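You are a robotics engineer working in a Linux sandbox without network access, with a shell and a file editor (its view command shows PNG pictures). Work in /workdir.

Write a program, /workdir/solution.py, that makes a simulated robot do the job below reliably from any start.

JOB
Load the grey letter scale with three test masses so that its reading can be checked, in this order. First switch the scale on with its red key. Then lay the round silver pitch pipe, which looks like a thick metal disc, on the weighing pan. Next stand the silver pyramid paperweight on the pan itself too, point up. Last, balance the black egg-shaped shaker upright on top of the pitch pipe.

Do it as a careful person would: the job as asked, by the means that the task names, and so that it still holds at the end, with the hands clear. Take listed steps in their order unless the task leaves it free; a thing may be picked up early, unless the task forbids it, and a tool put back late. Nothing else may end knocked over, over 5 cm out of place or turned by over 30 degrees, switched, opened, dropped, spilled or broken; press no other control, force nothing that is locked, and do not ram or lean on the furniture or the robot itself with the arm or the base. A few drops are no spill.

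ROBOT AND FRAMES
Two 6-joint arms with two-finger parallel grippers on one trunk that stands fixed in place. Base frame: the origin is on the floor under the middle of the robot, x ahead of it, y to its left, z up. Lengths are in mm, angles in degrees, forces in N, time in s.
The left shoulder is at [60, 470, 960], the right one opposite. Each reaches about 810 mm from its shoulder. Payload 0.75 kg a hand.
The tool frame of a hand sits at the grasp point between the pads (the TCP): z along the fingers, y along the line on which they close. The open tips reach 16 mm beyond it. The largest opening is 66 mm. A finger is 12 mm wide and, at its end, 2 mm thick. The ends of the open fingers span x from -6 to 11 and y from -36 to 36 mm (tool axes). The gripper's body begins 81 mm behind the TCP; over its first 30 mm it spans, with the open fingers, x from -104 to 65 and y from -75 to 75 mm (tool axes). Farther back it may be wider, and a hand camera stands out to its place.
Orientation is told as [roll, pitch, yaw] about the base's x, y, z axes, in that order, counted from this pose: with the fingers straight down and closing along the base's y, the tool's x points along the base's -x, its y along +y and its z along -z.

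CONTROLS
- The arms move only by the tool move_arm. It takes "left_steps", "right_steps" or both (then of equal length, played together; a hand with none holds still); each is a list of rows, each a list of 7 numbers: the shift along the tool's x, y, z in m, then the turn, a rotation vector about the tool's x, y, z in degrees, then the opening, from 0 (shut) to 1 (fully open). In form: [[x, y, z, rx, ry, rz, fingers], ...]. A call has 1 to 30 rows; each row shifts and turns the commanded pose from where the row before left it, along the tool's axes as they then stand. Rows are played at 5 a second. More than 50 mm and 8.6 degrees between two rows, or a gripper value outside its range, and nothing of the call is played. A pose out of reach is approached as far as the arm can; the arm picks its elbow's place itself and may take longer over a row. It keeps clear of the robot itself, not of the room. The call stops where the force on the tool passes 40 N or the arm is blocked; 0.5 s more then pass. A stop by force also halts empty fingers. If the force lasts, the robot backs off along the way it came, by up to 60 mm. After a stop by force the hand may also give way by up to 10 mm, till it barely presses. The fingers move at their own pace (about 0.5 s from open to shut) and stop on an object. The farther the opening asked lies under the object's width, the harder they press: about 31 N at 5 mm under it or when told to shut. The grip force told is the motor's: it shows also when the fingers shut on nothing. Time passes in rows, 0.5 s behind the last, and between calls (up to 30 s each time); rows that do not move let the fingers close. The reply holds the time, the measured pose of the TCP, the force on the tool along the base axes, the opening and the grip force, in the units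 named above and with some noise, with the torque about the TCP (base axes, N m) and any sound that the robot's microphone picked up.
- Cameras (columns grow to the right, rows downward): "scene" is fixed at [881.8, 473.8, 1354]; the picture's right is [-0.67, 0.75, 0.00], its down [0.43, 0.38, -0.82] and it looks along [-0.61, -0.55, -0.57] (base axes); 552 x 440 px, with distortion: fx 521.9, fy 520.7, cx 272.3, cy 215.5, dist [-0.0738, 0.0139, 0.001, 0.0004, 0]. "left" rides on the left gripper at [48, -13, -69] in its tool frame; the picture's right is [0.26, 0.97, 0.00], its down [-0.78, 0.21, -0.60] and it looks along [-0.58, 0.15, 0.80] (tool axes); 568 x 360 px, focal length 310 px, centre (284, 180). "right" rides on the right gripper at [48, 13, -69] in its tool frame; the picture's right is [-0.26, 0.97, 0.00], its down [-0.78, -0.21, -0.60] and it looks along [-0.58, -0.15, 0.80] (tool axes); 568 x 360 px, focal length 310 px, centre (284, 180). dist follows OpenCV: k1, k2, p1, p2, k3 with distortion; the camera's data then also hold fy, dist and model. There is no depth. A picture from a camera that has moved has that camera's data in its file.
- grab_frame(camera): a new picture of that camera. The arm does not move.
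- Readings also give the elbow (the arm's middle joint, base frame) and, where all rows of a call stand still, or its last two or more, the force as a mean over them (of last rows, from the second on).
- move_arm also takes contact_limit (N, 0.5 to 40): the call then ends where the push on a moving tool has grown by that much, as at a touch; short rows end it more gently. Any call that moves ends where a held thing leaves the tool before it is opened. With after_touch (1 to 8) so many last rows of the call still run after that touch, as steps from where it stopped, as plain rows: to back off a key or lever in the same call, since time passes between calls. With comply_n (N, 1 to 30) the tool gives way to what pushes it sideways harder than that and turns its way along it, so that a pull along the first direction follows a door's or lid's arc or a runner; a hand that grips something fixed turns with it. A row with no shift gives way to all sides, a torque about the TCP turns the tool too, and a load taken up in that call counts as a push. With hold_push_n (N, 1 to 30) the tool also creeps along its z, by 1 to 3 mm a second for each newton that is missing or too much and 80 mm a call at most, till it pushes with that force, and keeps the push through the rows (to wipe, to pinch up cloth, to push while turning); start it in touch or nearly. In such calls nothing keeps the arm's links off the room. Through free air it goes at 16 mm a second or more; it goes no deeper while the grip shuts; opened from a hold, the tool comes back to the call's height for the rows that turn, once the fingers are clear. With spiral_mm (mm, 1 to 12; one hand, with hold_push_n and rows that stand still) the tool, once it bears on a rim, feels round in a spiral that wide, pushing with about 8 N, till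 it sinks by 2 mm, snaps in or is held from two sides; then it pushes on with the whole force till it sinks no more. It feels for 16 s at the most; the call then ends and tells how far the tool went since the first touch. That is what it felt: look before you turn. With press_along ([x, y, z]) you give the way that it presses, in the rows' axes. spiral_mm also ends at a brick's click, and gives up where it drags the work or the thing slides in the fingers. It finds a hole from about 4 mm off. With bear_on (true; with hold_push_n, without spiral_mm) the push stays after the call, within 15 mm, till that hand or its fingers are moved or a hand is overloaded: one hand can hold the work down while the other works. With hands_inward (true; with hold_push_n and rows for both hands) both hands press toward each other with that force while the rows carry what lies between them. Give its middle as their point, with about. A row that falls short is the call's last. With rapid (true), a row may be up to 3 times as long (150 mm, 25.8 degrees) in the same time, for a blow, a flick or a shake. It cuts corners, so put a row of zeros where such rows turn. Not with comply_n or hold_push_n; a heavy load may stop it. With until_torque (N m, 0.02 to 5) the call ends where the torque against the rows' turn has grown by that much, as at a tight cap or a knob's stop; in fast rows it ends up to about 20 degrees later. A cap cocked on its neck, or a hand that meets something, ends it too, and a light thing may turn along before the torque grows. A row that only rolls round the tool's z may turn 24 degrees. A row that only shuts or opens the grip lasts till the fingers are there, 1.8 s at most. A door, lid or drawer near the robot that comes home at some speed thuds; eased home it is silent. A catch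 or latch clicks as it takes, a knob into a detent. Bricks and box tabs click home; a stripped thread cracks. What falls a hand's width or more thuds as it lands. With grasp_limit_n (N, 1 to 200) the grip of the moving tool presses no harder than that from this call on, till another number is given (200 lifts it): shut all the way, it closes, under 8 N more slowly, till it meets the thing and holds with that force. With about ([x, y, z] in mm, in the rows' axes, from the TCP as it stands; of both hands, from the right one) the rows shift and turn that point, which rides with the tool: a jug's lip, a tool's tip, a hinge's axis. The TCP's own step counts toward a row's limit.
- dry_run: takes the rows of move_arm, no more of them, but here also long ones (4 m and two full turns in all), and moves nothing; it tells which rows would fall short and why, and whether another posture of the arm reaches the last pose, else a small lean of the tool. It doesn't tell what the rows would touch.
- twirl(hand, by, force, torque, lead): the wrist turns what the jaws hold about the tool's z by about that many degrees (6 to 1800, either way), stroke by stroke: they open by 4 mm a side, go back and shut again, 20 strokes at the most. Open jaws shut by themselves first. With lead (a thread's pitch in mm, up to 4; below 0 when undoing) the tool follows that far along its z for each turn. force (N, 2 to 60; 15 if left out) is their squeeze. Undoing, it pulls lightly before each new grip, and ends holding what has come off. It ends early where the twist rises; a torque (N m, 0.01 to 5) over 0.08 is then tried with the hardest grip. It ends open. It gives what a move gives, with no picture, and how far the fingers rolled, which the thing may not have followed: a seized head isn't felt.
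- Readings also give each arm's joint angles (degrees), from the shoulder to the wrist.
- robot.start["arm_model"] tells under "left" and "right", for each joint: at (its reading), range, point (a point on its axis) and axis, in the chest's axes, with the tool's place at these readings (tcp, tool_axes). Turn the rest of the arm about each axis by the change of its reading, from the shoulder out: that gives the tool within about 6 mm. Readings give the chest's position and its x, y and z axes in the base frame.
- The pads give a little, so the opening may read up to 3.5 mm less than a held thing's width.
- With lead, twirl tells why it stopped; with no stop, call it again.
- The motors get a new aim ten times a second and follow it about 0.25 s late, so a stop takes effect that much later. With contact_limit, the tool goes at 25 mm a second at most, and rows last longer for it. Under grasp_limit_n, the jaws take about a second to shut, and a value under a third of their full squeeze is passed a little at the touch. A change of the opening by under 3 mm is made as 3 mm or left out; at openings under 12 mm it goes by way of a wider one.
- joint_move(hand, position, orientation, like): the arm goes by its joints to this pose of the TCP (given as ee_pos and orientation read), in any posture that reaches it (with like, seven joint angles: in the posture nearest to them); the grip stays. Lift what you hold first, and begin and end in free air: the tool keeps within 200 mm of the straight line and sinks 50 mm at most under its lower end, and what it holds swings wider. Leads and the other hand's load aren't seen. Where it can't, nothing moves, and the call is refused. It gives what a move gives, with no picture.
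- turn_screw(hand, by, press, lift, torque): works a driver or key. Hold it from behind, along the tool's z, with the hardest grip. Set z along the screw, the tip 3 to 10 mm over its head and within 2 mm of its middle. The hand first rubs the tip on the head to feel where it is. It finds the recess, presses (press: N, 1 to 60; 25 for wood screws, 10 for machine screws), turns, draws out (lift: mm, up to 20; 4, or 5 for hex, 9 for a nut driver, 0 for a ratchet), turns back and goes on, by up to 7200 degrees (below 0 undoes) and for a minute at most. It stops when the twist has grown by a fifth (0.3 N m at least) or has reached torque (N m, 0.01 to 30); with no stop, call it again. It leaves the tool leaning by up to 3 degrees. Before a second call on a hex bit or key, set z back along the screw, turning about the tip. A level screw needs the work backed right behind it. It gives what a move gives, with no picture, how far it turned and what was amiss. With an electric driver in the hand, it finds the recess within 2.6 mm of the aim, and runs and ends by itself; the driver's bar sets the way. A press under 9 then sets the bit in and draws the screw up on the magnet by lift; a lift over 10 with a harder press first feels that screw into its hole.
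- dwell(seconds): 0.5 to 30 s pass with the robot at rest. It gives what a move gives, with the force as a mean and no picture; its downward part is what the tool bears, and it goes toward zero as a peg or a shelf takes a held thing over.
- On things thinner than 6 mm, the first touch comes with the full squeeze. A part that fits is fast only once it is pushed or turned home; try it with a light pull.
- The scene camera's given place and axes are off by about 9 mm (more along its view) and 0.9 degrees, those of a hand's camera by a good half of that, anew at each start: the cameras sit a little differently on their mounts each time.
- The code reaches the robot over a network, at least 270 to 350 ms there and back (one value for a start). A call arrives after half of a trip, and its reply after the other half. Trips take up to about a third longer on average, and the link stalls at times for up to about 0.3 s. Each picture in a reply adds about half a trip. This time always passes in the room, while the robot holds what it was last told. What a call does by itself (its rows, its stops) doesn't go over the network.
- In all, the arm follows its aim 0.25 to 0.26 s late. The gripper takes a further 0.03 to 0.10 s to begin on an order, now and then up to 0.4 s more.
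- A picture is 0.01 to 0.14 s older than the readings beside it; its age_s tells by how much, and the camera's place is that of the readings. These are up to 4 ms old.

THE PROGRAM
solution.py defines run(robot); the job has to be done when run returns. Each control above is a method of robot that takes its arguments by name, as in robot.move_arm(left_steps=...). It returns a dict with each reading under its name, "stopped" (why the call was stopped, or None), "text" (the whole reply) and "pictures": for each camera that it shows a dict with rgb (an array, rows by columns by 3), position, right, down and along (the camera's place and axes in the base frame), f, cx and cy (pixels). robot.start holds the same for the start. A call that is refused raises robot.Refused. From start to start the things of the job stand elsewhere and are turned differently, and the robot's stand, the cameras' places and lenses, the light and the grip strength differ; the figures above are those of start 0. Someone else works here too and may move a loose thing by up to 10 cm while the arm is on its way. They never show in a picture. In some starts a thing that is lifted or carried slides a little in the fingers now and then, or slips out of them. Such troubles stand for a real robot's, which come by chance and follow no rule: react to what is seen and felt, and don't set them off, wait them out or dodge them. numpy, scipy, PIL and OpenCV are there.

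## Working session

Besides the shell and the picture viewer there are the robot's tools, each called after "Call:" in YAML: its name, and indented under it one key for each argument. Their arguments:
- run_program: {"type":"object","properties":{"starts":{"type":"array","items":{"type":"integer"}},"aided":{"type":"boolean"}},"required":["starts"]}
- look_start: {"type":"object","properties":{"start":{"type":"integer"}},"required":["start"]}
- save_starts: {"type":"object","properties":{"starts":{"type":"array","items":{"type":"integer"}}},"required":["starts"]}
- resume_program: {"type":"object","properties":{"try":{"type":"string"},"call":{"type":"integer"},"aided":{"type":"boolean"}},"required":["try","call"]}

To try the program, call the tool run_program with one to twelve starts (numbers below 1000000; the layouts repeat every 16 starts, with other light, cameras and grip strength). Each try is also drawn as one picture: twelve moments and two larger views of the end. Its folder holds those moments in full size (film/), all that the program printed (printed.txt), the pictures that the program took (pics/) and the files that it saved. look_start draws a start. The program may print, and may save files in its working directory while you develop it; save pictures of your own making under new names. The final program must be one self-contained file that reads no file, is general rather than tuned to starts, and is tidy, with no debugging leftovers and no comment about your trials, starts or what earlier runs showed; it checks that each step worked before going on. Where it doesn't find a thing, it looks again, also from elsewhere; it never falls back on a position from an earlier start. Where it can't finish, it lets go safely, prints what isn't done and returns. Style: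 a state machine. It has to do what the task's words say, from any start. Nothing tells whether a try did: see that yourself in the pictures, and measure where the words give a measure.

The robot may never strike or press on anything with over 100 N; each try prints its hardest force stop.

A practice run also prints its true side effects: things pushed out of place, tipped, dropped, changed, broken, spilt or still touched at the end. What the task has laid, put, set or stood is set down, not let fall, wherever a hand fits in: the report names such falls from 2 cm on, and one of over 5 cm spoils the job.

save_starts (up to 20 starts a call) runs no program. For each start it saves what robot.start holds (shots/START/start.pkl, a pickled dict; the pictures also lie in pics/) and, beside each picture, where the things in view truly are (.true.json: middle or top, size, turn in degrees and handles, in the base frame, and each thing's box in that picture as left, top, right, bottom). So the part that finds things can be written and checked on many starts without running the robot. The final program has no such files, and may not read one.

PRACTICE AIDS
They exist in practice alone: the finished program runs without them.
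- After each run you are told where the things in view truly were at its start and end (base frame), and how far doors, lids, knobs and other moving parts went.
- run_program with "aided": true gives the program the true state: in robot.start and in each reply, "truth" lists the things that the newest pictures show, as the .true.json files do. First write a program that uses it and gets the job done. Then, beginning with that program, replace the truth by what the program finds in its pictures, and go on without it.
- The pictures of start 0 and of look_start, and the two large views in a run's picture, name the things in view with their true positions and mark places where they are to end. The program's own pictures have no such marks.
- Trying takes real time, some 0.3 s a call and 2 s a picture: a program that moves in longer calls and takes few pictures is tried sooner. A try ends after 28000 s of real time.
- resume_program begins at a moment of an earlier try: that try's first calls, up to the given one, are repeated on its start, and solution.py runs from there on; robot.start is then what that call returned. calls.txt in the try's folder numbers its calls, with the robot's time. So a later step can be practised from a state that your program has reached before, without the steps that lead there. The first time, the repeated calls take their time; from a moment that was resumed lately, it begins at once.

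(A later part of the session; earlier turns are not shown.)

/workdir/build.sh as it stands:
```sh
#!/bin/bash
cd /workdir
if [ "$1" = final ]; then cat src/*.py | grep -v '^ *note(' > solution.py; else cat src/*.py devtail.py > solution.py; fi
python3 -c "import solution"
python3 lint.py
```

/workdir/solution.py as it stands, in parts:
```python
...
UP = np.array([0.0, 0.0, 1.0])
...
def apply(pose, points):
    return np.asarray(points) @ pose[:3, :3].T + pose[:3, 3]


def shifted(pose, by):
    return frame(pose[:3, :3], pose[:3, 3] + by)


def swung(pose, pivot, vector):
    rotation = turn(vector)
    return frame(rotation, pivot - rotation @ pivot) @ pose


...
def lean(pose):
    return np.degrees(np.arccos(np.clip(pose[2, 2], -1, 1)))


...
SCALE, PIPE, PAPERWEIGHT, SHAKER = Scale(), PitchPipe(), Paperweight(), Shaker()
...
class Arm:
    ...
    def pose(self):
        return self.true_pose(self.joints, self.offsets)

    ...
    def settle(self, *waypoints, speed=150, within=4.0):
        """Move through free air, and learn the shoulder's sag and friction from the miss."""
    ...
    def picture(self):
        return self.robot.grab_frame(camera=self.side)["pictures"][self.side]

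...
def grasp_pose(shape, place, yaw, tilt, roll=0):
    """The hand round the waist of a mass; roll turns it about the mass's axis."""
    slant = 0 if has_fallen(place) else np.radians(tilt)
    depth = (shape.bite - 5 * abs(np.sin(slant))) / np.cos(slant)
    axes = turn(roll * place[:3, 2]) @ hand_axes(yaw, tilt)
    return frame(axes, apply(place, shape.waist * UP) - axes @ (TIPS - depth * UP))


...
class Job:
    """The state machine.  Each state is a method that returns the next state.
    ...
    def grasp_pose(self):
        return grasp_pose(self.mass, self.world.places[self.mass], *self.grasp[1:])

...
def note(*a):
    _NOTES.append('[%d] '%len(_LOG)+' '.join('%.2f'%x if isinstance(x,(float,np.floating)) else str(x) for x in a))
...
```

```bash
cd /workdir && cat > hack6.py <<'E'

_DONE=[]
_gp=Job.grasp_pose
def _delta(self): return 24 if self.grasp.tilt<24 else -14
def grasp_pose_(self):
    g=self.grasp
    if self.mass is SHAKER and not _DONE: return grasp_pose(SHAKER,self.world.places[SHAKER],g.yaw,min(g.tilt+24,50),0)
    return _gp(self)
Job.grasp_pose=grasp_pose_
_carry=Job.carry
def carry(self):
    arm=self.arm
    if self.mass is SHAKER and not _DONE:
        _DONE.append(1); a=min(self.grasp.tilt+24,50)-self.grasp.tilt
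        up=shifted(arm.pose,20*UP); place=up@self.held
        arm.settle(up,swung(up,apply(place,20.5*UP),a*up[:3,1]),speed=60)
        self.held=swung(self.held,apply(self.held,20.5*UP),(0,-a,0)); note('INJECTED',a,lean(arm.pose@self.held))
    return _carry(self)
Job.carry=carry
_lg=Job.let_go
def let_go(self):
    self.arm.picture(); t=_TRUTH['tall hand shaker']; note('TRUE',t.get('tilt')); return _lg(self)
Job.let_go=let_go
E
./build.sh && cat hack6.py >> solution.py && python3 -c "import solution"
```

```text
name trouble 1270
name trouble 1269
unused set()
long [] lines 1690
```

Call:
run_program:
  starts: [68,70,66]
  aided: true

```text
start 68: the program ran to its end; ended at 234 s after 149 calls; force stops 0; side effects: none; picture: runs/030_start68/film.png
truly, at the start (base frame, mm): letter scale power key middle [442.0, -247.0, 822.0], slid to -0.0 (shut 0.0, open 3.0); pitch pipe middle [357.0, -167.0, 806.0], turned 0.0 degrees; letter scale weighing pan top [472.0, -343.0, 831.0], turned 177.0 degrees; pyramid paperweight middle [619.0, -416.0, 834.0], turned -97.0 degrees; tall hand shaker middle [617.0, -289.0, 832.0], turned 44.0 degrees; internet router pairing key middle [451.0, -535.0, 832.0], slid to -0.0 (shut 0.0, open 3.0); internet router power switch middle [450.0, -568.0, 835.0], turned to 24.0 degrees (shut 0.0, open 24.0); letter scale pan middle [472.0, -343.0, 829.0], slid to -0.0 (shut -1.0, open 6.0); internet router right aerial middle [431.0, -641.0, 880.0], turned to 0.0 degrees (shut 0.0, open 80.0); letter scale cord middle [354.0, -588.0, 815.0]; letter scale middle [473.0, -318.0, 809.0], turned 177.0 degrees; letter scale plug middle [332.0, -717.0, 928.0], turned 177.0 degrees; letter scale tare key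 middle [414.0, -245.0, 822.0], slid to -0.0 (shut 0.0, open 3.0); internet router middle [519.0, -581.0, 814.0], turned 177.0 degrees; internet router left aerial middle [600.0, -650.0, 880.0], turned to 0.0 degrees (shut 0.0, open 80.0); internet router cord middle [603.0, -699.0, 820.0]
truly, at the end (base frame, mm): letter scale power key middle [442.0, -247.0, 822.0], slid to -0.0 (shut 0.0, open 3.0); pitch pipe middle [432.0, -318.0, 839.0], turned -31.0 degrees; letter scale weighing pan top [472.0, -344.0, 831.0], turned 177.0 degrees; pyramid paperweight middle [511.0, -367.0, 867.0], turned -87.0 degrees; tall hand shaker middle [434.0, -318.0, 881.0], turned 24.0 degrees; letter scale plug middle [332.0, -717.0, 928.0], turned 177.0 degrees; internet router right aerial middle [431.0, -641.0, 880.0], turned to 0.0 degrees (shut 0.0, open 80.0); internet router pairing key middle [451.0, -535.0, 832.0], slid to -0.0 (shut 0.0, open 3.0); letter scale cord middle [354.0, -589.0, 815.0]; internet router power switch middle [450.0, -568.0, 835.0], turned to 24.0 degrees (shut 0.0, open 24.0); letter scale pan middle [472.0, -344.0, 829.0], slid to 0.8 (shut -1.0, open 6.0); letter scale tare key middle [414.0, -246.0, 822.0], slid to -0.0 (shut 0.0, open 3.0); letter scale middle [473.0, -319.0, 809.0], turned 177.0 degrees; internet router middle [519.0, -581.0, 814.0], turned 177.0 degrees; internet router left aerial middle [600.0, -650.0, 880.0], turned to 0.0 degrees (shut 0.0, open 80.0)
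truly, parts that move: letter scale power key slides from 0 (shut) to 3 (open) mm: -0 at the start, -0 to 2 on the way, -0 at the end; internet router pairing key slides from 0 (shut) to 3 (open) mm: -0 at the start, -0 to -0 on the way, -0 at the end; internet router power switch turns from 0 (shut) to 24 (open) degrees: 24 at the start, 24 to 24 on the way, 24 at the end; letter scale pan slides from -1 (shut) to 6 (open) mm: -0 at the start, -0 to 3.1 on the way, 0.8 at the end; internet router right aerial turns from 0 (shut) to 80 (open) degrees: 0 at the start, 0 to 0 on the way, 0 at the end; letter scale tare key slides from 0 (shut) to 3 (open) mm: -0 at the start, -0 to -0 on the way, -0 at the end; internet router left aerial turns from 0 (shut) to 80 (open) degrees: 0 at the start, 0 to 0 on the way, 0 at the end; counter right top drawer slides from 0 (shut) to 360 (open) mm: 0 at the start, 0 to 0 on the way, 0 at the end
The scale is on and loaded.

start 70: the program ran to its end; ended at 251 s after 158 calls; force stops 0; side effects: none; picture: runs/030_start70/film.png
truly, at the start (base frame, mm): letter scale power key middle [470.0, 47.0, 818.0], slid to -0.0 (shut 0.0, open 3.0); pitch pipe middle [318.0, 20.0, 802.0], turned -138.0 degrees; letter scale weighing pan top [560.0, 1.0, 827.0], turned -137.0 degrees; pyramid paperweight middle [655.0, 94.0, 830.0], turned -133.0 degrees; tall hand shaker middle [492.0, 180.0, 828.0], turned -106.0 degrees; letter scale tare key middle [450.0, 28.0, 818.0], slid to -0.0 (shut 0.0, open 3.0); letter scale pan middle [560.0, 1.0, 825.0], slid to -0.0 (shut -1.0, open 6.0); letter scale middle [543.0, 19.0, 805.0], turned -137.0 degrees; internet router pairing key middle [684.0, -146.0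, 828.0], slid to -0.0 (shut 0.0, open 3.0); letter scale cord middle [656.0, -253.0, 810.0]; internet router power switch middle [707.0, -170.0, 831.0], turned to 24.0 degrees (shut 0.0, open 24.0); paper shredder start key middle [252.0, -328.0, 676.0], slid to -0.0 (shut 0.0, open 3.0); internet router right aerial middle [747.0, -235.0, 876.0], turned to 0.0 degrees (shut 0.0, open 80.0); paper shredder feed lid middle [401.0, -399.0, 680.0], turned to -0.0 degrees (shut 0.0, open 95.0)
truly, at the end (base frame, mm): letter scale power key middle [470.0, 47.0, 818.0], slid to -0.0 (shut 0.0, open 3.0); pitch pipe middle [516.0, -14.0, 834.0], turned -157.0 degrees; letter scale weighing pan top [560.0, 1.0, 826.0], turned -137.0 degrees; pyramid paperweight middle [576.0, 49.0, 862.0], turned -143.0 degrees; tall hand shaker middle [516.0, -14.0, 876.0], turned -76.0 degrees; paper shredder start key middle [252.0, -328.0, 676.0], slid to -0.0 (shut 0.0, open 3.0); paper shredder power switch middle [201.0, -376.0, 679.0], turned to -0.0 degrees (shut 0.0, open 24.0)
truly, parts that move: letter scale power key slides from 0 (shut) to 3 (open) mm: -0 at the start, -0 to 2.5 on the way, -0 at the end; letter scale tare key slides from 0 (shut) to 3 (open) mm: -0 at the start, -0 to -0 on the way, -0 at the end; letter scale pan slides from -1 (shut) to 6 (open) mm: -0 at the start, -0 to 2.2 on the way, 0.8 at the end; internet router pairing key slides from 0 (shut) to 3 (open) mm: -0 at the start, -0 to -0 on the way, -0 at the end; internet router power switch turns from 0 (shut) to 24 (open) degrees: 24 at the start, 24 to 24 on the way, 24 at the end; paper shredder start key slides from 0 (shut) to 3 (open) mm: -0 at the start, -0 to -0 on the way, -0 at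 the end; internet router right aerial turns from 0 (shut) to 80 (open) degrees: 0 at the start, 0 to 0 on the way, 0 at the end; paper shredder feed lid turns from 0 (shut) to 95 (open) degrees: -0 at the start, -0 to -0 on the way, -0 at the end
Setback: the pitch pipe is not where it was
The scale is on and loaded.

start 66: the program ran to its end; ended at 230 s after 145 calls; force stops 0; side effects: none; picture: runs/030_start66/film.png
truly, at the start (base frame, mm): letter scale power key middle [400.0, 130.0, 828.0], slid to -0.0 (shut 0.0, open 3.0); pitch pipe middle [350.0, 20.0, 812.0], turned 36.0 degrees; letter scale weighing pan top [496.0, 97.0, 837.0], turned -129.0 degrees; pyramid paperweight middle [584.0, 195.0, 840.0], turned -47.0 degrees; tall hand shaker middle [395.0, 268.0, 839.0], turned 170.0 degrees; letter scale tare key middle [382.0, 108.0, 828.0], slid to -0.0 (shut 0.0, open 3.0); letter scale pan middle [496.0, 97.0, 835.0], slid to -0.0 (shut -1.0, open 6.0); letter scale middle [476.0, 113.0, 815.0], turned -129.0 degrees; internet router pairing key middle [638.0, -32.0, 838.0], slid to -0.0 (shut 0.0, open 3.0); certificate middle [617.0, 334.0, 805.0], its own corners [[583.0, 458.0, 805.0], [489.0, 344.0, 805.0], [651.0, 210.0, 806.0], [745.0, 324.0, 805.0]], 100% lying open; letter scale cord middle [625.0, -142.0, 821.0]; internet router power switch middle [664.0, -53.0, 841.0], turned to 24.0 degrees (shut 0.0, open 24.0); internet router right aerial middle [712.0, -111.0, 886.0], turned to 0.0 degrees (shut 0.0, open 80.0); paper shredder start key middle [235.0, -271.0, 686.0], slid to -0.0 (shut 0.0, open 3.0); paper shredder feed lid middle [392.0, -321.0, 691.0], turned to -0.0 degrees (shut 0.0, open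 95.0); internet router middle [716.0, -4.0, 820.0], turned -129.0 degrees
truly, at the end (base frame, mm): letter scale power key middle [400.0, 130.0, 828.0], slid to -0.0 (shut 0.0, open 3.0); pitch pipe middle [452.0, 77.0, 845.0], turned 46.0 degrees; letter scale weighing pan top [496.0, 97.0, 837.0], turned -129.0 degrees; pyramid paperweight middle [504.0, 144.0, 873.0], turned -17.0 degrees; tall hand shaker middle [455.0, 75.0, 887.0], turned 161.0 degrees; letter scale tare key middle [382.0, 108.0, 828.0], slid to -0.0 (shut 0.0, open 3.0); paper shredder power switch middle [191.0, -325.0, 689.0], turned to -0.0 degrees (shut 0.0, open 24.0); paper shredder start key middle [235.0, -271.0, 686.0], slid to -0.0 (shut 0.0, open 3.0); letter scale middle [476.0, 113.0, 815.0], turned -129.0 degrees; letter scale pan middle [496.0, 97.0, 835.0], slid to 0.8 (shut -1.0, open 6.0); paper shredder plug middle [501.0, -499.0, 864.0], turned -129.0 degrees
truly, parts that move: letter scale power key slides from 0 (shut) to 3 (open) mm: -0 at the start, -0 to 2.6 on the way, -0 at the end; letter scale tare key slides from 0 (shut) to 3 (open) mm: -0 at the start, -0 to -0 on the way, -0 at the end; letter scale pan slides from -1 (shut) to 6 (open) mm: -0 at the start, -0 to 3.2 on the way, 0.8 at the end; internet router pairing key slides from 0 (shut) to 3 (open) mm: -0 at the start, -0 to -0 on the way, -0 at the end; internet router power switch turns from 0 (shut) to 24 (open) degrees: 24 at the start, 24 to 24 on the way, 24 at the end; internet router right aerial turns from 0 (shut) to 80 (open) degrees: 0 at the start, 0 to 0 on the way, 0 at the end; paper shredder start key slides from 0 (shut) to 3 (open) mm: -0 at the start, -0 to -0 on the way, -0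 at the end; paper shredder feed lid turns from 0 (shut) to 95 (open) degrees: -0 at the start, -0 to -0 on the way, -0 at the end
The scale is on and loaded.
```

```bash
cd /workdir && for s in 68 70 66; do echo == $s; sed -n '/INJECTED/,/#final\|final_check/p' runs/030_start$s/notes.txt | grep -E "INJ|SLID|TRUE|hold" | sed -E 's/^\[[0-9]*\] //' | tr '\n' ';'; echo; done; rm -rf tmp/src_v5; cp -r src tmp/src_v5; ./build.sh final; sed -n '/def slide_of/,/return None/p;/def has_slid/,/return seen/p' solution.py; grep -c "note\|_TRUTH\|_DONE" solution.py
```

```text
== 68
INJECTED 24 0.53;hold 0.57 0.57 0.91 -0.4;SLID 24.00 1.56;hold 0.90 0.90 0.90 0.2;hold 0.91 0.89 0.89 -0.2;hold 0.90 0.90 0.82 -0.1;hold 0.87 0.87 0.87 -0.2;hold 0.85 0.85 0.81 -0.1;hold 0.84 0.84 0.78 -0.2;hold 0.86 0.86 0.85 -0.3;TRUE 0;
== 70
INJECTED 20 0.23;hold 0.42 0.63 0.89 -2.1;SLID 21.00 1.45;hold 0.88 0.88 0.88 -0.0;hold 0.79 0.79 0.79 -0.1;hold 0.81 0.81 0.72 -0.1;hold 0.86 0.86 0.75 -0.1;hold 0.90 0.90 0.86 -0.1;hold 0.92 0.92 0.88 -0.1;hold 0.89 0.89 0.89 -0.1;TRUE 0;
== 66
INJECTED 24 0.31;hold 0.38 0.31 0.79 -0.7;SLID 27.00 1.96;hold 0.80 0.76 0.81 -0.3;hold 0.84 0.72 0.72 -0.3;hold 0.81 0.76 0.76 -0.2;hold 0.79 0.79 0.76 0.3;hold 0.67 0.67 0.68 0.4;hold 0.81 0.81 0.82 0.2;hold 0.82 0.82 0.82 0.2;TRUE 0;
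name trouble 1270
name trouble 1269
unused set()
long [] lines 1690
    def slide_of(self, shape, pose, grip_line):
        """The new pose of a held mass that has sunk or swung in the fingers, or else None."""
        sinkings, downward = grid([0], [0], range(0, -14, -1)), leeway(0, 0, 2, 0, 0, 0)
        waist = apply(pose, shape.waist * UP)
        swings = [swung(pose, waist, angle * grip_line) for angle in range(-45, 46, 3)]
        guesses = [self.best_of(shape, poses, sinkings, 1.2).pose for poses in ([pose], swings)]
        stayed, sunk, tilted = (self.refine(shape, guess, downward, 1.5)
                                for guess in [pose] + guesses)
        if tilted.score > max(0.65, stayed.score + 0.18, sunk.score + 0.06):
            return tilted.pose
        if sunk.score >= max(0.45, stayed.score - 0.02) and pose[2, 3] - sunk.pose[2, 3] >= 2.5:
            return sunk.pose
        return None
    def has_slid(self):
        """Follow the held mass by the opening and by the camera; tells whether it has slid."""
        arm, shape = self.arm, self.mass
        if arm.gap <= 5:
            raise Trouble(f"the {shape.name} slipped out of the fingers")
        before = arm.pose @ self.held
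        if self.follow_opening():
            if apart(before, self.world.places[shape]) < apart(before, standing(self.goal())):
                self.retreats = max(self.retreats, 1)
            return True
        seen = arm.view().slide_of(shape, before, arm.pose[:3, 1])
        if seen is not None:
            self.held = inverse(arm.pose) @ seen
        return seen is not None
0
```

Call:
run_program:
  starts: [75,76,77,78,79,80,81,82,83,84,85,86]

```text
start 75: the program ran to its end; ended at 229 s after 148 calls; force stops 0; side effects: none; picture: runs/031_start75/film.png
truly, at the start (base frame, mm): letter scale power key middle [375.0, -210.0, 832.0], slid to -0.0 (shut 0.0, open 3.0); pitch pipe middle [274.0, -284.0, 816.0], turned -1.0 degrees; letter scale weighing pan top [407.0, -307.0, 841.0], turned 178.0 degrees; pyramid paperweight middle [569.0, -406.0, 844.0], turned 102.0 degrees; tall hand shaker middle [558.0, -219.0, 842.0], turned 69.0 degrees; internet router pairing key middle [390.0, -498.0, 842.0], slid to -0.0 (shut 0.0, open 3.0); internet router power switch middle [389.0, -532.0, 845.0], turned to 24.0 degrees (shut 0.0, open 24.0); internet router right aerial middle [371.0, -605.0, 890.0], turned to 0.0 degrees (shut 0.0, open 80.0); letter scale pan middle [407.0, -307.0, 839.0], slid to -0.0 (shut -1.0, open 6.0); internet router middle [458.0, -544.0, 824.0], turned 178.0 degrees; letter scale tare key middle [347.0, -209.0, 832.0], slid to -0.0 (shut 0.0, open 3.0); letter scale middle [407.0, -282.0, 819.0], turned 178.0 degrees; letter scale cord middle [294.0, -554.0, 825.0]; internet router cord middle [545.0, -659.0, 830.0]; certificate middle [668.0, -261.0, 809.0], its own corners [[747.0, -159.0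, 809.0], [599.0, -153.0, 809.0], [590.0, -362.0, 809.0], [738.0, -369.0, 809.0]], 100% lying open
truly, at the end (base frame, mm): letter scale power key middle [375.0, -210.0, 832.0], slid to -0.0 (shut 0.0, open 3.0); pitch pipe middle [367.0, -283.0, 848.0], turned 19.0 degrees; letter scale weighing pan top [407.0, -307.0, 840.0], turned 178.0 degrees; pyramid paperweight middle [447.0, -330.0, 876.0], turned 122.0 degrees; tall hand shaker middle [369.0, -284.0, 890.0], turned 69.0 degrees; internet router right aerial middle [371.0, -605.0, 890.0], turned to 0.0 degrees (shut 0.0, open 80.0); internet router pairing key middle [390.0, -498.0, 842.0], slid to -0.0 (shut 0.0, open 3.0); internet router power switch middle [389.0, -532.0, 845.0], turned to 24.0 degrees (shut 0.0, open 24.0); letter scale cord middle [294.0, -554.0, 825.0]; letter scale pan middle [407.0, -307.0, 838.0], slid to 0.8 (shut -1.0, open 6.0); internet router middle [458.0, -544.0, 824.0], turned 178.0 degrees; letter scale middle [408.0, -282.0, 819.0], turned 178.0 degrees; internet router left aerial middle [541.0, -611.0, 890.0], turned to 0.0 degrees (shut 0.0, open 80.0); letter scale tare key middle [347.0, -209.0, 832.0], slid to -0.0 (shut 0.0, open 3.0); internet router cord middle [545.0, -659.0, 830.0]; book middle [387.0, -534.0, 1519.0], turned 178.0 degrees
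truly, parts that move: letter scale power key slides from 0 (shut) to 3 (open) mm: -0 at the start, -0 to 2.8 on the way, -0 at the end; internet router pairing key slides from 0 (shut) to 3 (open) mm: -0 at the start, -0 to -0 on the way, -0 at the end; internet router power switch turns from 0 (shut) to 24 (open) degrees: 24 at the start, 24 to 24 on the way, 24 at the end; internet router right aerial turns from 0 (shut) to 80 (open) degrees: 0 at the start, 0 to 0 on the way, 0 at the end; letter scale pan slides from -1 (shut) to 6 (open) mm: -0 at the start, -0 to 3.1 on the way, 0.8 at the end; letter scale tare key slides from 0 (shut) to 3 (open) mm: -0 at the start, -0 to -0 on the way, -0 at the end; counter right top drawer slides from 0 (shut) to 360 (open) mm: 0 at the start, 0 to 0 on the way, 0 at the end; counter right middle drawer slides from 0 (shut) to 360 (open) mm: 0 at the start, 0 to 0 on the way, 0 at the end
The scale is on and loaded.

start 76: the program ran to its end; ended at 231 s after 141 calls; force stops 0; side effects: none; picture: runs/031_start76/film.png
truly, at the start (base frame, mm): letter scale power key middle [390.0, -244.0, 822.0], slid to -0.0 (shut 0.0, open 3.0); pitch pipe middle [290.0, -212.0, 806.0], turned 1.0 degrees; letter scale weighing pan top [414.0, -342.0, 831.0], turned 174.0 degrees; pyramid paperweight middle [546.0, -441.0, 834.0], turned -157.0 degrees; tall hand shaker middle [558.0, -172.0, 832.0], turned -173.0 degrees; letter scale tare key middle [362.0, -241.0, 822.0], slid to -0.0 (shut 0.0, open 3.0); internet router right aerial middle [356.0, -637.0, 880.0], turned to 0.0 degrees (shut 0.0, open 80.0); internet router pairing key middle [383.0, -532.0, 832.0], slid to -0.0 (shut 0.0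, open 3.0); internet router power switch middle [379.0, -565.0, 835.0], turned to 24.0 degrees (shut 0.0, open 24.0); letter scale plug middle [252.0, -706.0, 928.0], turned 174.0 degrees; letter scale cord middle [283.0, -580.0, 815.0]; letter scale pan middle [414.0, -342.0, 829.0], slid to -0.0 (shut -1.0, open 6.0); internet router middle [448.0, -582.0, 814.0], turned 174.0 degrees; letter scale middle [417.0, -317.0, 809.0], turned 174.0 degrees; internet router left aerial middle [525.0, -656.0, 880.0], turned to 0.0 degrees (shut 0.0, open 80.0); internet router cord middle [525.0, -704.0, 820.0]
truly, at the end (base frame, mm): letter scale power key middle [390.0, -244.0, 822.0], slid to -0.0 (shut 0.0, open 3.0); pitch pipe middle [374.0, -317.0, 838.0], turned 12.0 degrees; letter scale weighing pan top [415.0, -342.0, 830.0], turned 174.0 degrees; pyramid paperweight middle [452.0, -369.0, 866.0], turned -157.0 degrees; tall hand shaker middle [375.0, -316.0, 880.0], turned -172.0 degrees; internet router right aerial middle [356.0, -637.0, 880.0], turned to 0.0 degrees (shut 0.0, open 80.0); internet router pairing key middle [383.0, -532.0, 832.0], slid to -0.0 (shut 0.0, open 3.0); internet router power switch middle [379.0, -565.0, 835.0], turned to 24.0 degrees (shut 0.0, open 24.0); letter scale plug middle [252.0, -706.0, 928.0], turned 174.0 degrees; letter scale cord middle [283.0, -580.0, 815.0]; letter scale pan middle [415.0, -342.0, 828.0], slid to 0.8 (shut -1.0, open 6.0); letter scale middle [417.0, -318.0, 809.0], turned 174.0 degrees; internet router middle [448.0, -582.0, 814.0], turned 174.0 degrees; letter scale tare key middle [363.0, -241.0, 822.0], slid to -0.0 (shut 0.0, open 3.0); internet router left aerial middle [525.0, -656.0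, 880.0], turned to 0.0 degrees (shut 0.0, open 80.0); internet router plug middle [580.0, -743.0, 928.0], turned 174.0 degrees
truly, parts that move: letter scale power key slides from 0 (shut) to 3 (open) mm: -0 at the start, -0 to 3 on the way, -0 at the end; letter scale tare key slides from 0 (shut) to 3 (open) mm: -0 at the start, -0 to -0 on the way, -0 at the end; internet router right aerial turns from 0 (shut) to 80 (open) degrees: 0 at the start, 0 to 0 on the way, 0 at the end; internet router pairing key slides from 0 (shut) to 3 (open) mm: -0 at the start, -0 to -0 on the way, -0 at the end; internet router power switch turns from 0 (shut) to 24 (open) degrees: 24 at the start, 24 to 24 on the way, 24 at the end; letter scale pan slides from -1 (shut) to 6 (open) mm: -0 at the start, -0 to 2.7 on the way, 0.8 at the end; internet router left aerial turns from 0 (shut) to 80 (open) degrees: 0 at the start, 0 to 0 on the way, 0 at the end; counter right top drawer slides from 0 (shut) to 360 (open) mm: 0 at the start, 0 to 0 on the way, 0 at the end
The scale is on and loaded.

start 77: the program ran to its end; ended at 225 s after 142 calls; force stops 0; side effects: none; picture: runs/031_start77/film.png
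truly, at the start (base frame, mm): letter scale power key middle [468.0, 72.0, 820.0], slid to -0.0 (shut 0.0, open 3.0); pitch pipe middle [456.0, -61.0, 804.0], turned -135.0 degrees; letter scale weighing pan top [561.0, 30.0, 829.0], turned -134.0 degrees; pyramid paperweight middle [608.0, 193.0, 832.0], turned 41.0 degrees; tall hand shaker middle [460.0, 189.0, 830.0], turned -156.0 degrees; letter scale tare key middle [449.0, 52.0, 820.0], slid to -0.0 (shut 0.0, open 3.0); letter scale pan middle [561.0, 30.0, 827.0], slid to -0.0 (shut -1.0, open 6.0); letter scale middle [543.0, 48.0, 807.0], turned -134.0 degrees; internet router pairing key middle [691.0, -111.0, 830.0], slid to -0.0 (shut 0.0, open 3.0); letter scale cord middle [667.0, -220.0, 812.0]; paper shredder start key middle [267.0, -312.0, 678.0], slid to -0.0 (shut 0.0, open 3.0); internet router power switch middle [715.0, -134.0, 833.0], turned to 24.0 degrees (shut 0.0, open 24.0); certificate middle [703.0, 255.0, 796.0], its own corners [[681.0, 381.0, 796.0], [577.0, 276.0, 796.0], [725.0, 128.0, 797.0], [830.0, 233.0, 796.0]], 100% lying open; paper shredder feed lid middle [419.0, -377.0, 682.0], turned to -0.0 degrees (shut 0.0, open 95.0); paper shredder power switch middle [218.0, -362.0, 681.0], turned to -0.0 degrees (shut 0.0, open 24.0); internet router right aerial middle [757.0, -197.0, 878.0], turned to 0.0 degrees (shut 0.0, open 80.0)
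truly, at the end (base frame, mm): letter scale power key middle [468.0, 72.0, 820.0], slid to -0.0 (shut 0.0, open 3.0); pitch pipe middle [512.0, 18.0, 836.0], turned -154.0 degrees; letter scale weighing pan top [561.0, 30.0, 828.0], turned -134.0 degrees; pyramid paperweight middle [572.0, 77.0, 864.0], turned 62.0 degrees; tall hand shaker middle [512.0, 16.0, 878.0], turned -166.0 degrees; paper shredder start key middle [267.0, -312.0, 678.0], slid to -0.0 (shut 0.0, open 3.0); paper shredder power switch middle [218.0, -362.0, 681.0], turned to -0.0 degrees (shut 0.0, open 24.0); letter scale tare key middle [449.0, 52.0, 820.0], slid to -0.0 (shut 0.0, open 3.0)
truly, parts that move: letter scale power key slides from 0 (shut) to 3 (open) mm: -0 at the start, -0 to 3 on the way, -0 at the end; letter scale tare key slides from 0 (shut) to 3 (open) mm: -0 at the start, -0 to -0 on the way, -0 at the end; letter scale pan slides from -1 (shut) to 6 (open) mm: -0 at the start, -0 to 1.8 on the way, 0.8 at the end; internet router pairing key slides from 0 (shut) to 3 (open) mm: -0 at the start, -0 to -0 on the way, -0 at the end; paper shredder start key slides from 0 (shut) to 3 (open) mm: -0 at the start, -0 to -0 on the way, -0 at the end; internet router power switch turns from 0 (shut) to 24 (open) degrees: 24 at the start, 24 to 24 on the way, 24 at the end; paper shredder feed lid turns from 0 (shut) to 95 (open) degrees: -0 at the start, -0 to -0 on the way, -0 at the end; paper shredder power switch turns from 0 (shut) to 24 (open) degrees: -0 at the start, -0 to -0 on the way, -0 at the end
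The scale is on and loaded.

start 78: the program ran to its end; ended at 234 s after 148 calls; force stops 0; side effects: none; picture: runs/031_start78/film.png
truly, at the start (base frame, mm): letter scale power key middle [432.0, 141.0, 824.0], slid to -0.0 (shut 0.0, open 3.0); pitch pipe middle [337.0, 57.0, 808.0], turned 158.0 degrees; letter scale weighing pan top [526.0, 103.0, 833.0], turned -132.0 degrees; pyramid paperweight middle [629.0, 189.0, 836.0], turned -136.0 degrees; tall hand shaker middle [496.0, 325.0, 834.0], turned -110.0 degrees; letter scale tare key middle [413.0, 120.0, 824.0], slid to -0.0 (shut 0.0, open 3.0); letter scale pan middle [526.0, 103.0, 831.0], slid to -0.0 (shut -1.0, open 6.0); letter scale middle [507.0, 120.0, 811.0], turned -132.0 degrees; internet router pairing key middle [662.0, -32.0, 834.0], slid to -0.0 (shut 0.0, open 3.0); letter scale cord middle [642.0, -142.0, 817.0]; internet router power switch middle [686.0, -55.0, 837.0], turned to 24.0 degrees (shut 0.0, open 24.0); paper shredder start key middle [247.0, -251.0, 682.0], slid to -0.0 (shut 0.0, open 3.0); certificate middle [659.0, 333.0, 801.0], its own corners [[631.0, 459.0, 801.0], [531.0, 350.0, 801.0], [686.0, 208.0, 802.0], [786.0, 317.0, 801.0]], 100% lying open; paper shredder feed lid middle [401.0, -309.0, 687.0], turned to -0.0 degrees (shut 0.0, open 95.0); internet router right aerial middle [731.0, -116.0, 882.0], turned to 0.0 degrees (shut 0.0, open 80.0); letter scale plug middle [728.0, -240.0, 930.0], turned -132.0 degrees
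truly, at the end (base frame, mm): letter scale power key middle [431.0, 141.0, 824.0], slid to -0.0 (shut 0.0, open 3.0); pitch pipe middle [481.0, 86.0, 841.0], turned 167.0 degrees; letter scale weighing pan top [526.0, 103.0, 833.0], turned -132.0 degrees; pyramid paperweight middle [537.0, 151.0, 869.0], turned -115.0 degrees; tall hand shaker middle [482.0, 85.0, 883.0], turned -130.0 degrees; letter scale tare key middle [413.0, 120.0, 824.0], slid to -0.0 (shut 0.0, open 3.0); paper shredder power switch middle [200.0, -303.0, 685.0], turned to -0.0 degrees (shut 0.0, open 24.0); paper shredder start key middle [247.0, -251.0, 682.0], slid to -0.0 (shut 0.0, open 3.0); paper shredder plug middle [500.0, -493.0, 860.0], turned -132.0 degrees; letter scale middle [507.0, 120.0, 811.0], turned -132.0 degrees
truly, parts that move: letter scale power key slides from 0 (shut) to 3 (open) mm: -0 at the start, -0 to 1.9 on the way, -0 at the end; letter scale tare key slides from 0 (shut) to 3 (open) mm: -0 at the start, -0 to -0 on the way, -0 at the end; letter scale pan slides from -1 (shut) to 6 (open) mm: -0 at the start, -0 to 4.2 on the way, 0.8 at the end; internet router pairing key slides from 0 (shut) to 3 (open) mm: -0 at the start, -0 to -0 on the way, -0 at the end; internet router power switch turns from 0 (shut) to 24 (open) degrees: 24 at the start, 24 to 24 on the way, 24 at the end; paper shredder start key slides from 0 (shut) to 3 (open) mm: -0 at the start, -0 to -0 on the way, -0 at the end; paper shredder feed lid turns from 0 (shut) to 95 (open) degrees: -0 at the start, -0 to -0 on the way, -0 at the end; internet router right aerial turns from 0 (shut) to 80 (open) degrees: 0 at the start, 0 to 0 on the way, 0 at the end
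The scale is on and loaded.

start 79: the program ran to its end; ended at 336 s after 206 calls; force stops 0; side effects: none; picture: runs/031_start79/film.png
truly, at the start (base frame, mm): letter scale power key middle [394.0, -167.0, 821.0], slid to -0.0 (shut 0.0, open 3.0); pitch pipe middle [266.0, -197.0, 805.0], turned 99.0 degrees; letter scale weighing pan top [433.0, -260.0, 830.0], turned -178.0 degrees; pyramid paperweight middle [578.0, -290.0, 833.0], turned -13.0 degrees; tall hand shaker middle [467.0, -78.0, 831.0], turned 14.0 degrees; letter scale tare key middle [366.0, -168.0, 821.0], slid to -0.0 (shut 0.0, open 3.0); letter scale pan middle [433.0, -260.0, 828.0], slid to -0.0 (shut -1.0, open 6.0); internet router pairing key middle [432.0, -452.0, 831.0], slid to -0.0 (shut 0.0, open 3.0); internet router power switch middle [433.0, -486.0, 834.0], turned to 24.0 degrees (shut 0.0, open 24.0); letter scale middle [432.0, -235.0, 808.0], turned -178.0 degrees; letter scale cord middle [340.0, -515.0, 814.0]; internet router right aerial middle [421.0, -560.0, 879.0], turned to 0.0 degrees (shut 0.0, open 80.0); letter scale plug middle [330.0, -645.0, 927.0], turned -178.0 degrees; internet router middle [503.0, -492.0, 813.0], turned -178.0 degrees; internet router left aerial middle [591.0, -553.0, 879.0], turned to 0.0 degrees (shut 0.0, open 80.0)
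truly, at the end (base frame, mm): letter scale power key middle [394.0, -167.0, 821.0], slid to -0.0 (shut 0.0, open 3.0); pitch pipe middle [391.0, -240.0, 837.0], turned 128.0 degrees; letter scale weighing pan top [433.0, -260.0, 829.0], turned -177.0 degrees; pyramid paperweight middle [476.0, -280.0, 865.0], turned -23.0 degrees; tall hand shaker middle [392.0, -239.0, 879.0], turned 4.0 degrees; internet router pairing key middle [432.0, -452.0, 831.0], slid to -0.0 (shut 0.0, open 3.0); letter scale plug middle [330.0, -645.0, 927.0], turned -178.0 degrees; internet router right aerial middle [421.0, -560.0, 879.0], turned to 0.0 degrees (shut 0.0, open 80.0); letter scale pan middle [433.0, -260.0, 827.0], slid to 0.8 (shut -1.0, open 6.0); internet router power switch middle [433.0, -486.0, 834.0], turned to 24.0 degrees (shut 0.0, open 24.0); letter scale cord middle [340.0, -515.0, 814.0]; letter scale tare key middle [366.0, -168.0, 821.0], slid to -0.0 (shut 0.0, open 3.0); letter scale middle [432.0, -235.0, 808.0], turned -177.0 degrees; internet router middle [503.0, -492.0, 813.0], turned -178.0 degrees; internet router left aerial middle [591.0, -553.0, 879.0], turned to 0.0 degrees (shut 0.0, open 80.0); book middle [431.0, -488.0, 1508.0], turned -178.0 degrees
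truly, parts that move: letter scale power key slides from 0 (shut) to 3 (open) mm: -0 at the start, -0 to 2.4 on the way, -0 at the end; letter scale tare key slides from 0 (shut) to 3 (open) mm: -0 at the start, -0 to -0 on the way, -0 at the end; letter scale pan slides from -1 (shut) to 6 (open) mm: -0 at the start, -0 to 2.7 on the way, 0.8 at the end; internet router pairing key slides from 0 (shut) to 3 (open) mm: -0 at the start, -0 to -0 on the way, -0 at the end; internet router power switch turns from 0 (shut) to 24 (open) degrees: 24 at the start, 24 to 24 on the way, 24 at the end; internet router right aerial turns from 0 (shut) to 80 (open) degrees: 0 at the start, 0 to 0 on the way, 0 at the end; internet router left aerial turns from 0 (shut) to 80 (open) degrees: 0 at the start, 0 to 0 on the way, 0 at the end; counter right top drawer slides from 0 (shut) to 360 (open) mm: 0 at the start, 0 to 0 on the way, 0 at the end
Setback: the pitch pipe is not where it was
Setback: the load slipped
Setback: the load slipped
Setback: the load slipped
The scale is on and loaded.

start 80: the program ran to its end; ended at 267 s after 167 calls; force stops 0; side effects: none; picture: runs/031_start80/film.png
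truly, at the start (base frame, mm): letter scale power key middle [452.0, 77.0, 819.0], slid to -0.0 (shut 0.0, open 3.0); pitch pipe middle [378.0, -20.0, 803.0], turned 40.0 degrees; letter scale weighing pan top [542.0, 30.0, 828.0], turned -138.0 degrees; pyramid paperweight middle [653.0, 121.0, 831.0], turned -161.0 degrees; tall hand shaker middle [509.0, 249.0, 829.0], turned -66.0 degrees; letter scale tare key middle [431.0, 58.0, 819.0], slid to -0.0 (shut 0.0, open 3.0); letter scale pan middle [542.0, 30.0, 826.0], slid to -0.0 (shut -1.0, open 6.0); letter scale middle [525.0, 49.0, 806.0], turned -138.0 degrees; letter scale cord middle [632.0, -226.0, 811.0]; internet router pairing key middle [663.0, -119.0, 829.0], slid to -0.0 (shut 0.0, open 3.0); internet router power switch middle [685.0, -144.0, 832.0], turned to 24.0 degrees (shut 0.0, open 24.0); paper shredder start key middle [227.0, -293.0, 677.0], slid to -0.0 (shut 0.0, open 3.0); work room light switch middle [566.0, -475.0, 1155.0], turned to 24.0 degrees (shut 0.0, open 24.0); internet router right aerial middle [724.0, -209.0, 877.0], turned to 0.0 degrees (shut 0.0, open 80.0); letter scale plug middle [707.0, -333.0, 925.0], turned -138.0 degrees; paper shredder feed lid middle [375.0, -368.0, 681.0], turned to -0.0 degrees (shut 0.0, open 95.0)
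truly, at the end (base frame, mm): letter scale power key middle [452.0, 77.0, 819.0], slid to -0.0 (shut 0.0, open 3.0); pitch pipe middle [494.0, 18.0, 835.0], turned 49.0 degrees; letter scale weighing pan top [542.0, 30.0, 827.0], turned -138.0 degrees; pyramid paperweight middle [558.0, 77.0, 863.0], turned -161.0 degrees; tall hand shaker middle [491.0, 16.0, 877.0], turned -88.0 degrees; work room light switch middle [566.0, -475.0, 1155.0], turned to 24.0 degrees (shut 0.0, open 24.0); letter scale tare key middle [431.0, 58.0, 819.0], slid to -0.0 (shut 0.0, open 3.0); paper shredder start key middle [227.0, -293.0, 677.0], slid to -0.0 (shut 0.0, open 3.0); paper shredder power switch middle [175.0, -340.0, 680.0], turned to -0.0 degrees (shut 0.0, open 24.0)
truly, parts that move: letter scale power key slides from 0 (shut) to 3 (open) mm: -0 at the start, -0 to 2.1 on the way, -0 at the end; letter scale tare key slides from 0 (shut) to 3 (open) mm: -0 at the start, -0 to -0 on the way, -0 at the end; letter scale pan slides from -1 (shut) to 6 (open) mm: -0 at the start, -0 to 1.6 on the way, 0.8 at the end; internet router pairing key slides from 0 (shut) to 3 (open) mm: -0 at the start, -0 to -0 on the way, -0 at the end; internet router power switch turns from 0 (shut) to 24 (open) degrees: 24 at the start, 24 to 24 on the way, 24 at the end; paper shredder start key slides from 0 (shut) to 3 (open) mm: -0 at the start, -0 to -0 on the way, -0 at the end; work room light switch turns from 0 (shut) to 24 (open) degrees: 24 at the start, 24 to 24 on the way, 24 at the end; internet router right aerial turns from 0 (shut) to 80 (open) degrees: 0 at the start, 0 to 0 on the way, 0 at the end
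Setback: the load slipped
The scale is on and loaded.

start 81: the program ran to its end; ended at 258 s after 156 calls; force stops 0; side effects: none; picture: runs/031_start81/film.png
truly, at the start (base frame, mm): letter scale power key middle [391.0, 128.0, 816.0], slid to -0.0 (shut 0.0, open 3.0); pitch pipe middle [375.0, -19.0, 800.0], turned 35.0 degrees; letter scale weighing pan top [482.0, 85.0, 825.0], turned -135.0 degrees; pyramid paperweight middle [666.0, 147.0, 828.0], turned -142.0 degrees; tall hand shaker middle [433.0, 300.0, 826.0], turned -85.0 degrees; letter scale tare key middle [371.0, 108.0, 816.0], slid to -0.0 (shut 0.0, open 3.0); letter scale middle [465.0, 103.0, 803.0], turned -135.0 degrees; letter scale pan middle [482.0, 85.0, 823.0], slid to -0.0 (shut -1.0, open 6.0); certificate middle [628.0, 308.0, 792.0], its own corners [[607.0, 435.0, 792.0], [501.0, 331.0, 792.0], [648.0, 181.0, 793.0], [754.0, 285.0, 792.0]], 100% lying open; internet router pairing key middle [611.0, -58.0, 826.0], slid to -0.0 (shut 0.0, open 3.0); letter scale cord middle [586.0, -166.0, 809.0]; internet router power switch middle [635.0, -81.0, 829.0], turned to 24.0 degrees (shut 0.0, open 24.0); internet router right aerial middle [676.0, -144.0, 874.0], turned to 0.0 degrees (shut 0.0, open 80.0); work room light switch middle [532.0, -417.0, 1153.0], turned to 24.0 degrees (shut 0.0, open 24.0); letter scale plug middle [666.0, -268.0, 922.0], turned -135.0 degrees; outgoing letter middle [727.0, 463.0, 795.0], turned 137.0 degrees
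truly, at the end (base frame, mm): letter scale power key middle [390.0, 128.0, 816.0], slid to -0.0 (shut 0.0, open 3.0); pitch pipe middle [437.0, 70.0, 832.0], turned 116.0 degrees; letter scale weighing pan top [482.0, 85.0, 824.0], turned -135.0 degrees; pyramid paperweight middle [513.0, 118.0, 860.0], turned -173.0 degrees; tall hand shaker middle [439.0, 70.0, 874.0], turned -106.0 degrees; work room light switch middle [532.0, -417.0, 1153.0], turned to 24.0 degrees (shut 0.0, open 24.0); letter scale tare key middle [371.0, 108.0, 816.0], slid to -0.0 (shut 0.0, open 3.0); paper shredder plug middle [425.0, -508.0, 852.0], turned -135.0 degrees; paper shredder start key middle [185.0, -254.0, 674.0], slid to -0.0 (shut 0.0, open 3.0); letter scale middle [465.0, 103.0, 803.0], turned -135.0 degrees; letter scale pan middle [482.0, 85.0, 822.0], slid to 0.8 (shut -1.0, open 6.0)
truly, parts that move: letter scale power key slides from 0 (shut) to 3 (open) mm: -0 at the start, -0 to 2.3 on the way, -0 at the end; letter scale tare key slides from 0 (shut) to 3 (open) mm: -0 at the start, -0 to -0 on the way, -0 at the end; letter scale pan slides from -1 (shut) to 6 (open) mm: -0 at the start, -0 to 4.1 on the way, 0.8 at the end; internet router pairing key slides from 0 (shut) to 3 (open) mm: -0 at the start, -0 to -0 on the way, -0 at the end; internet router power switch turns from 0 (shut) to 24 (open) degrees: 24 at the start, 24 to 24 on the way, 24 at the end; internet router right aerial turns from 0 (shut) to 80 (open) degrees: 0 at the start, 0 to 0 on the way, 0 at the end; work room light switch turns from 0 (shut) to 24 (open) degrees: 24 at the start, 24 to 24 on the way, 24 at the end; counter right top drawer slides from 0 (shut) to 360 (open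) mm: 0 at the start, 0 to 0 on the way, 0 at the end
Setback: the pitch pipe is not to be seen where it was
The scale is on and loaded.

start 82: the program ran to its end; ended at 521 s after 256 calls; force stops 0; side effects: shaker tipped; shaker on the floor; picture: runs/031_start82/film.png
truly, at the start (base frame, mm): letter scale power key middle [400.0, 130.0, 817.0], slid to -0.0 (shut 0.0, open 3.0); pitch pipe middle [350.0, 20.0, 801.0], turned 36.0 degrees; letter scale weighing pan top [496.0, 97.0, 826.0], turned -129.0 degrees; pyramid paperweight middle [584.0, 194.0, 829.0], turned -48.0 degrees; tall hand shaker middle [395.0, 268.0, 827.0], turned 170.0 degrees; letter scale tare key middle [382.0, 108.0, 817.0], slid to -0.0 (shut 0.0, open 3.0); letter scale pan middle [496.0, 97.0, 824.0], slid to -0.0 (shut -1.0, open 6.0); letter scale middle [476.0, 113.0, 804.0], turned -129.0 degrees; certificate middle [617.0, 334.0, 793.0], its own corners [[583.0, 458.0, 793.0], [489.0, 344.0, 793.0], [651.0, 210.0, 794.0], [745.0, 324.0, 793.0]], 100% lying open; internet router pairing key middle [638.0, -32.0, 827.0], slid to -0.0 (shut 0.0, open 3.0); letter scale cord middle [625.0, -142.0, 809.0]; internet router power switch middle [664.0, -53.0, 830.0], turned to 24.0 degrees (shut 0.0, open 24.0); counter right top drawer middle [562.0, 230.0, 613.0], slid to 0.0 (shut 0.0, open 360.0)
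truly, at the end (base frame, mm): letter scale power key middle [400.0, 130.0, 817.0], slid to -0.0 (shut 0.0, open 3.0); pitch pipe middle [453.0, 79.0, 833.0], turned 46.0 degrees; letter scale weighing pan top [496.0, 97.0, 825.0], turned -129.0 degrees; pyramid paperweight middle [503.0, 146.0, 861.0], turned -18.0 degrees; tall hand shaker middle [-1243.0, 804.0, 17.0], turned 19.0 degrees; letter scale tare key middle [382.0, 108.0, 817.0], slid to -0.0 (shut 0.0, open 3.0); letter scale middle [476.0, 113.0, 804.0], turned -129.0 degrees; paper shredder start key middle [235.0, -271.0, 675.0], slid to -0.0 (shut 0.0, open 3.0); letter scale pan middle [496.0, 97.0, 823.0], slid to 0.7 (shut -1.0, open 6.0)
truly, parts that move: letter scale power key slides from 0 (shut) to 3 (open) mm: -0 at the start, -0 to 3 on the way, -0 at the end; letter scale tare key slides from 0 (shut) to 3 (open) mm: -0 at the start, -0 to -0 on the way, -0 at the end; letter scale pan slides from -1 (shut) to 6 (open) mm: -0 at the start, -0 to 3.2 on the way, 0.7 at the end; internet router pairing key slides from 0 (shut) to 3 (open) mm: -0 at the start, -0 to -0 on the way, -0 at the end; internet router power switch turns from 0 (shut) to 24 (open) degrees: 24 at the start, 24 to 24 on the way, 24 at the end; counter right top drawer slides from 0 (shut) to 360 (open) mm: 0 at the start, 0 to 0 on the way, 0 at the end; paper shredder power switch turns from 0 (shut) to 24 (open) degrees: -0 at the start, -0 to -0 on the way, -0 at the end; paper shredder start key slides from 0 (shut) to 3 (open) mm: -0 at the start, -0 to -0 on the way, -0 at the end
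Setback: the shaker is not to be seen where it was
Setback: the shaker is nowhere to be seen
Setback: the shaker is not to be seen where it was
Setback: the shaker is not to be seen where it was
Setback: the shaker is not to be seen where it was
Setback: the shaker is not to be seen where it was
Setback: the shaker is not to be seen where it was
Setback: the shaker is not to be seen where it was
Not done: the pitch pipe is not on the pan; the shaker is not on the pitch pipe; the last look has not confirmed the load

start 83: the program ran to its end; ended at 246 s after 155 calls; force stops 0; side effects: none; picture: runs/031_start83/film.png
truly, at the start (base frame, mm): letter scale power key middle [398.0, -362.0, 819.0], slid to -0.0 (shut 0.0, open 3.0); pitch pipe middle [291.0, -332.0, 803.0], turned -2.0 degrees; letter scale weighing pan top [430.0, -458.0, 828.0], turned 178.0 degrees; pyramid paperweight middle [577.0, -567.0, 831.0], turned 87.0 degrees; tall hand shaker middle [691.0, -276.0, 829.0], turned -2.0 degrees; letter scale pan middle [430.0, -458.0, 826.0], slid to -0.0 (shut -1.0, open 6.0); letter scale tare key middle [370.0, -362.0, 819.0], slid to -0.0 (shut 0.0, open 3.0); letter scale middle [431.0, -433.0, 806.0], turned 178.0 degrees; internet router pairing key middle [415.0, -650.0, 829.0], slid to -0.0 (shut 0.0, open 3.0); internet router power switch middle [414.0, -683.0, 832.0], turned to 24.0 degrees (shut 0.0, open 24.0); letter scale cord middle [319.0, -706.0, 811.0]; internet router right aerial middle [397.0, -757.0, 877.0], turned to 0.0 degrees (shut 0.0, open 80.0); internet router middle [483.0, -695.0, 811.0], turned 178.0 degrees; letter scale plug middle [299.0, -835.0, 925.0], turned 178.0 degrees;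 internet router left aerial middle [567.0, -762.0, 877.0], turned to 0.0 degrees (shut 0.0, open 80.0)
truly, at the end (base frame, mm): letter scale power key middle [398.0, -363.0, 819.0], slid to -0.0 (shut 0.0, open 3.0); pitch pipe middle [392.0, -435.0, 835.0], turned -26.0 degrees; letter scale weighing pan top [431.0, -459.0, 827.0], turned 178.0 degrees; pyramid paperweight middle [472.0, -480.0, 863.0], turned 97.0 degrees; tall hand shaker middle [396.0, -434.0, 877.0], turned 18.0 degrees; letter scale pan middle [431.0, -459.0, 825.0], slid to 0.8 (shut -1.0, open 6.0); letter scale tare key middle [370.0, -362.0, 819.0], slid to -0.0 (shut 0.0, open 3.0); letter scale middle [431.0, -434.0, 806.0], turned 178.0 degrees; internet router pairing key middle [415.0, -650.0, 829.0], slid to -0.0 (shut 0.0, open 3.0); internet router power switch middle [414.0, -683.0, 832.0], turned to 24.0 degrees (shut 0.0, open 24.0); internet router right aerial middle [397.0, -757.0, 877.0], turned to 0.0 degrees (shut 0.0, open 80.0); letter scale cord middle [319.0, -706.0, 811.0]; letter scale plug middle [299.0, -835.0, 925.0], turned 178.0 degrees; internet router middle [483.0, -695.0, 811.0], turned 178.0 degrees; work room light switch middle [99.0, -840.0, 1155.0], turned to 24.0 degrees (shut 0.0, open 24.0)
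truly, parts that move: letter scale power key slides from 0 (shut) to 3 (open) mm: -0 at the start, -0 to 2.6 on the way, -0 at the end; letter scale pan slides from -1 (shut) to 6 (open) mm: -0 at the start, -0 to 3.7 on the way, 0.8 at the end; letter scale tare key slides from 0 (shut) to 3 (open) mm: -0 at the start, -0 to -0 on the way, -0 at the end; internet router pairing key slides from 0 (shut) to 3 (open) mm: -0 at the start, -0 to -0 on the way, -0 at the end; internet router power switch turns from 0 (shut) to 24 (open) degrees: 24 at the start, 24 to 24 on the way, 24 at the end; internet router right aerial turns from 0 (shut) to 80 (open) degrees: 0 at the start, 0 to 0 on the way, 0 at the end; internet router left aerial turns from 0 (shut) to 80 (open) degrees: 0 at the start, 0 to 0 on the way, 0 at the end; work room light switch turns from 0 (shut) to 24 (open) degrees: 24 at the start, 24 to 24 on the way, 24 at the end
The scale is on and loaded.

start 84: the program ran to its end; ended at 224 s after 148 calls; force stops 0; side effects: none; picture: runs/031_start84/film.png
truly, at the start (base frame, mm): letter scale power key middle [442.0, -247.0, 816.0], slid to -0.0 (shut 0.0, open 3.0); pitch pipe middle [357.0, -167.0, 800.0], turned 0.0 degrees; letter scale weighing pan top [472.0, -343.0, 825.0], turned 177.0 degrees; pyramid paperweight middle [619.0, -416.0, 828.0], turned -97.0 degrees; tall hand shaker middle [617.0, -289.0, 826.0], turned 44.0 degrees; letter scale pan middle [472.0, -343.0, 823.0], slid to -0.0 (shut -1.0, open 6.0); letter scale tare key middle [414.0, -245.0, 816.0], slid to -0.0 (shut 0.0, open 3.0); letter scale middle [473.0, -318.0, 803.0], turned 177.0 degrees; internet router pairing key middle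 [451.0, -535.0, 826.0], slid to -0.0 (shut 0.0, open 3.0); internet router power switch middle [450.0, -568.0, 829.0], turned to 24.0 degrees (shut 0.0, open 24.0); letter scale cord middle [354.0, -588.0, 808.0]; internet router right aerial middle [431.0, -641.0, 874.0], turned to 0.0 degrees (shut 0.0, open 80.0); internet router middle [519.0, -581.0, 808.0], turned 177.0 degrees; letter scale plug middle [332.0, -717.0, 922.0], turned 177.0 degrees; internet router left aerial middle [600.0, -650.0, 874.0], turned to 0.0 degrees (shut 0.0, open 80.0); work room light switch middle [131.0, -717.0, 1152.0], turned to 24.0 degrees (shut 0.0, open 24.0)
truly, at the end (base frame, mm): letter scale power key middle [442.0, -247.0, 816.0], slid to -0.0 (shut 0.0, open 3.0); pitch pipe middle [430.0, -320.0, 832.0], turned -31.0 degrees; letter scale weighing pan top [472.0, -343.0, 824.0], turned 177.0 degrees; pyramid paperweight middle [512.0, -367.0, 860.0], turned -97.0 degrees; tall hand shaker middle [431.0, -319.0, 874.0], turned 44.0 degrees; letter scale pan middle [472.0, -343.0, 822.0], slid to 0.8 (shut -1.0, open 6.0); internet router pairing key middle [451.0, -535.0, 826.0], slid to -0.0 (shut 0.0, open 3.0); letter scale tare key middle [414.0, -245.0, 816.0], slid to -0.0 (shut 0.0, open 3.0); work room light switch middle [131.0, -717.0, 1152.0], turned to 24.0 degrees (shut 0.0, open 24.0); letter scale cord middle [354.0, -588.0, 808.0]; letter scale plug middle [332.0, -717.0, 922.0], turned 177.0 degrees; internet router power switch middle [450.0, -568.0, 829.0], turned to 24.0 degrees (shut 0.0, open 24.0); internet router right aerial middle [431.0, -641.0, 874.0], turned to 0.0 degrees (shut 0.0, open 80.0); letter scale middle [473.0, -318.0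, 803.0], turned 177.0 degrees; internet router middle [519.0, -581.0, 808.0], turned 177.0 degrees; book middle [381.0, -576.0, 1500.0], turned 177.0 degrees
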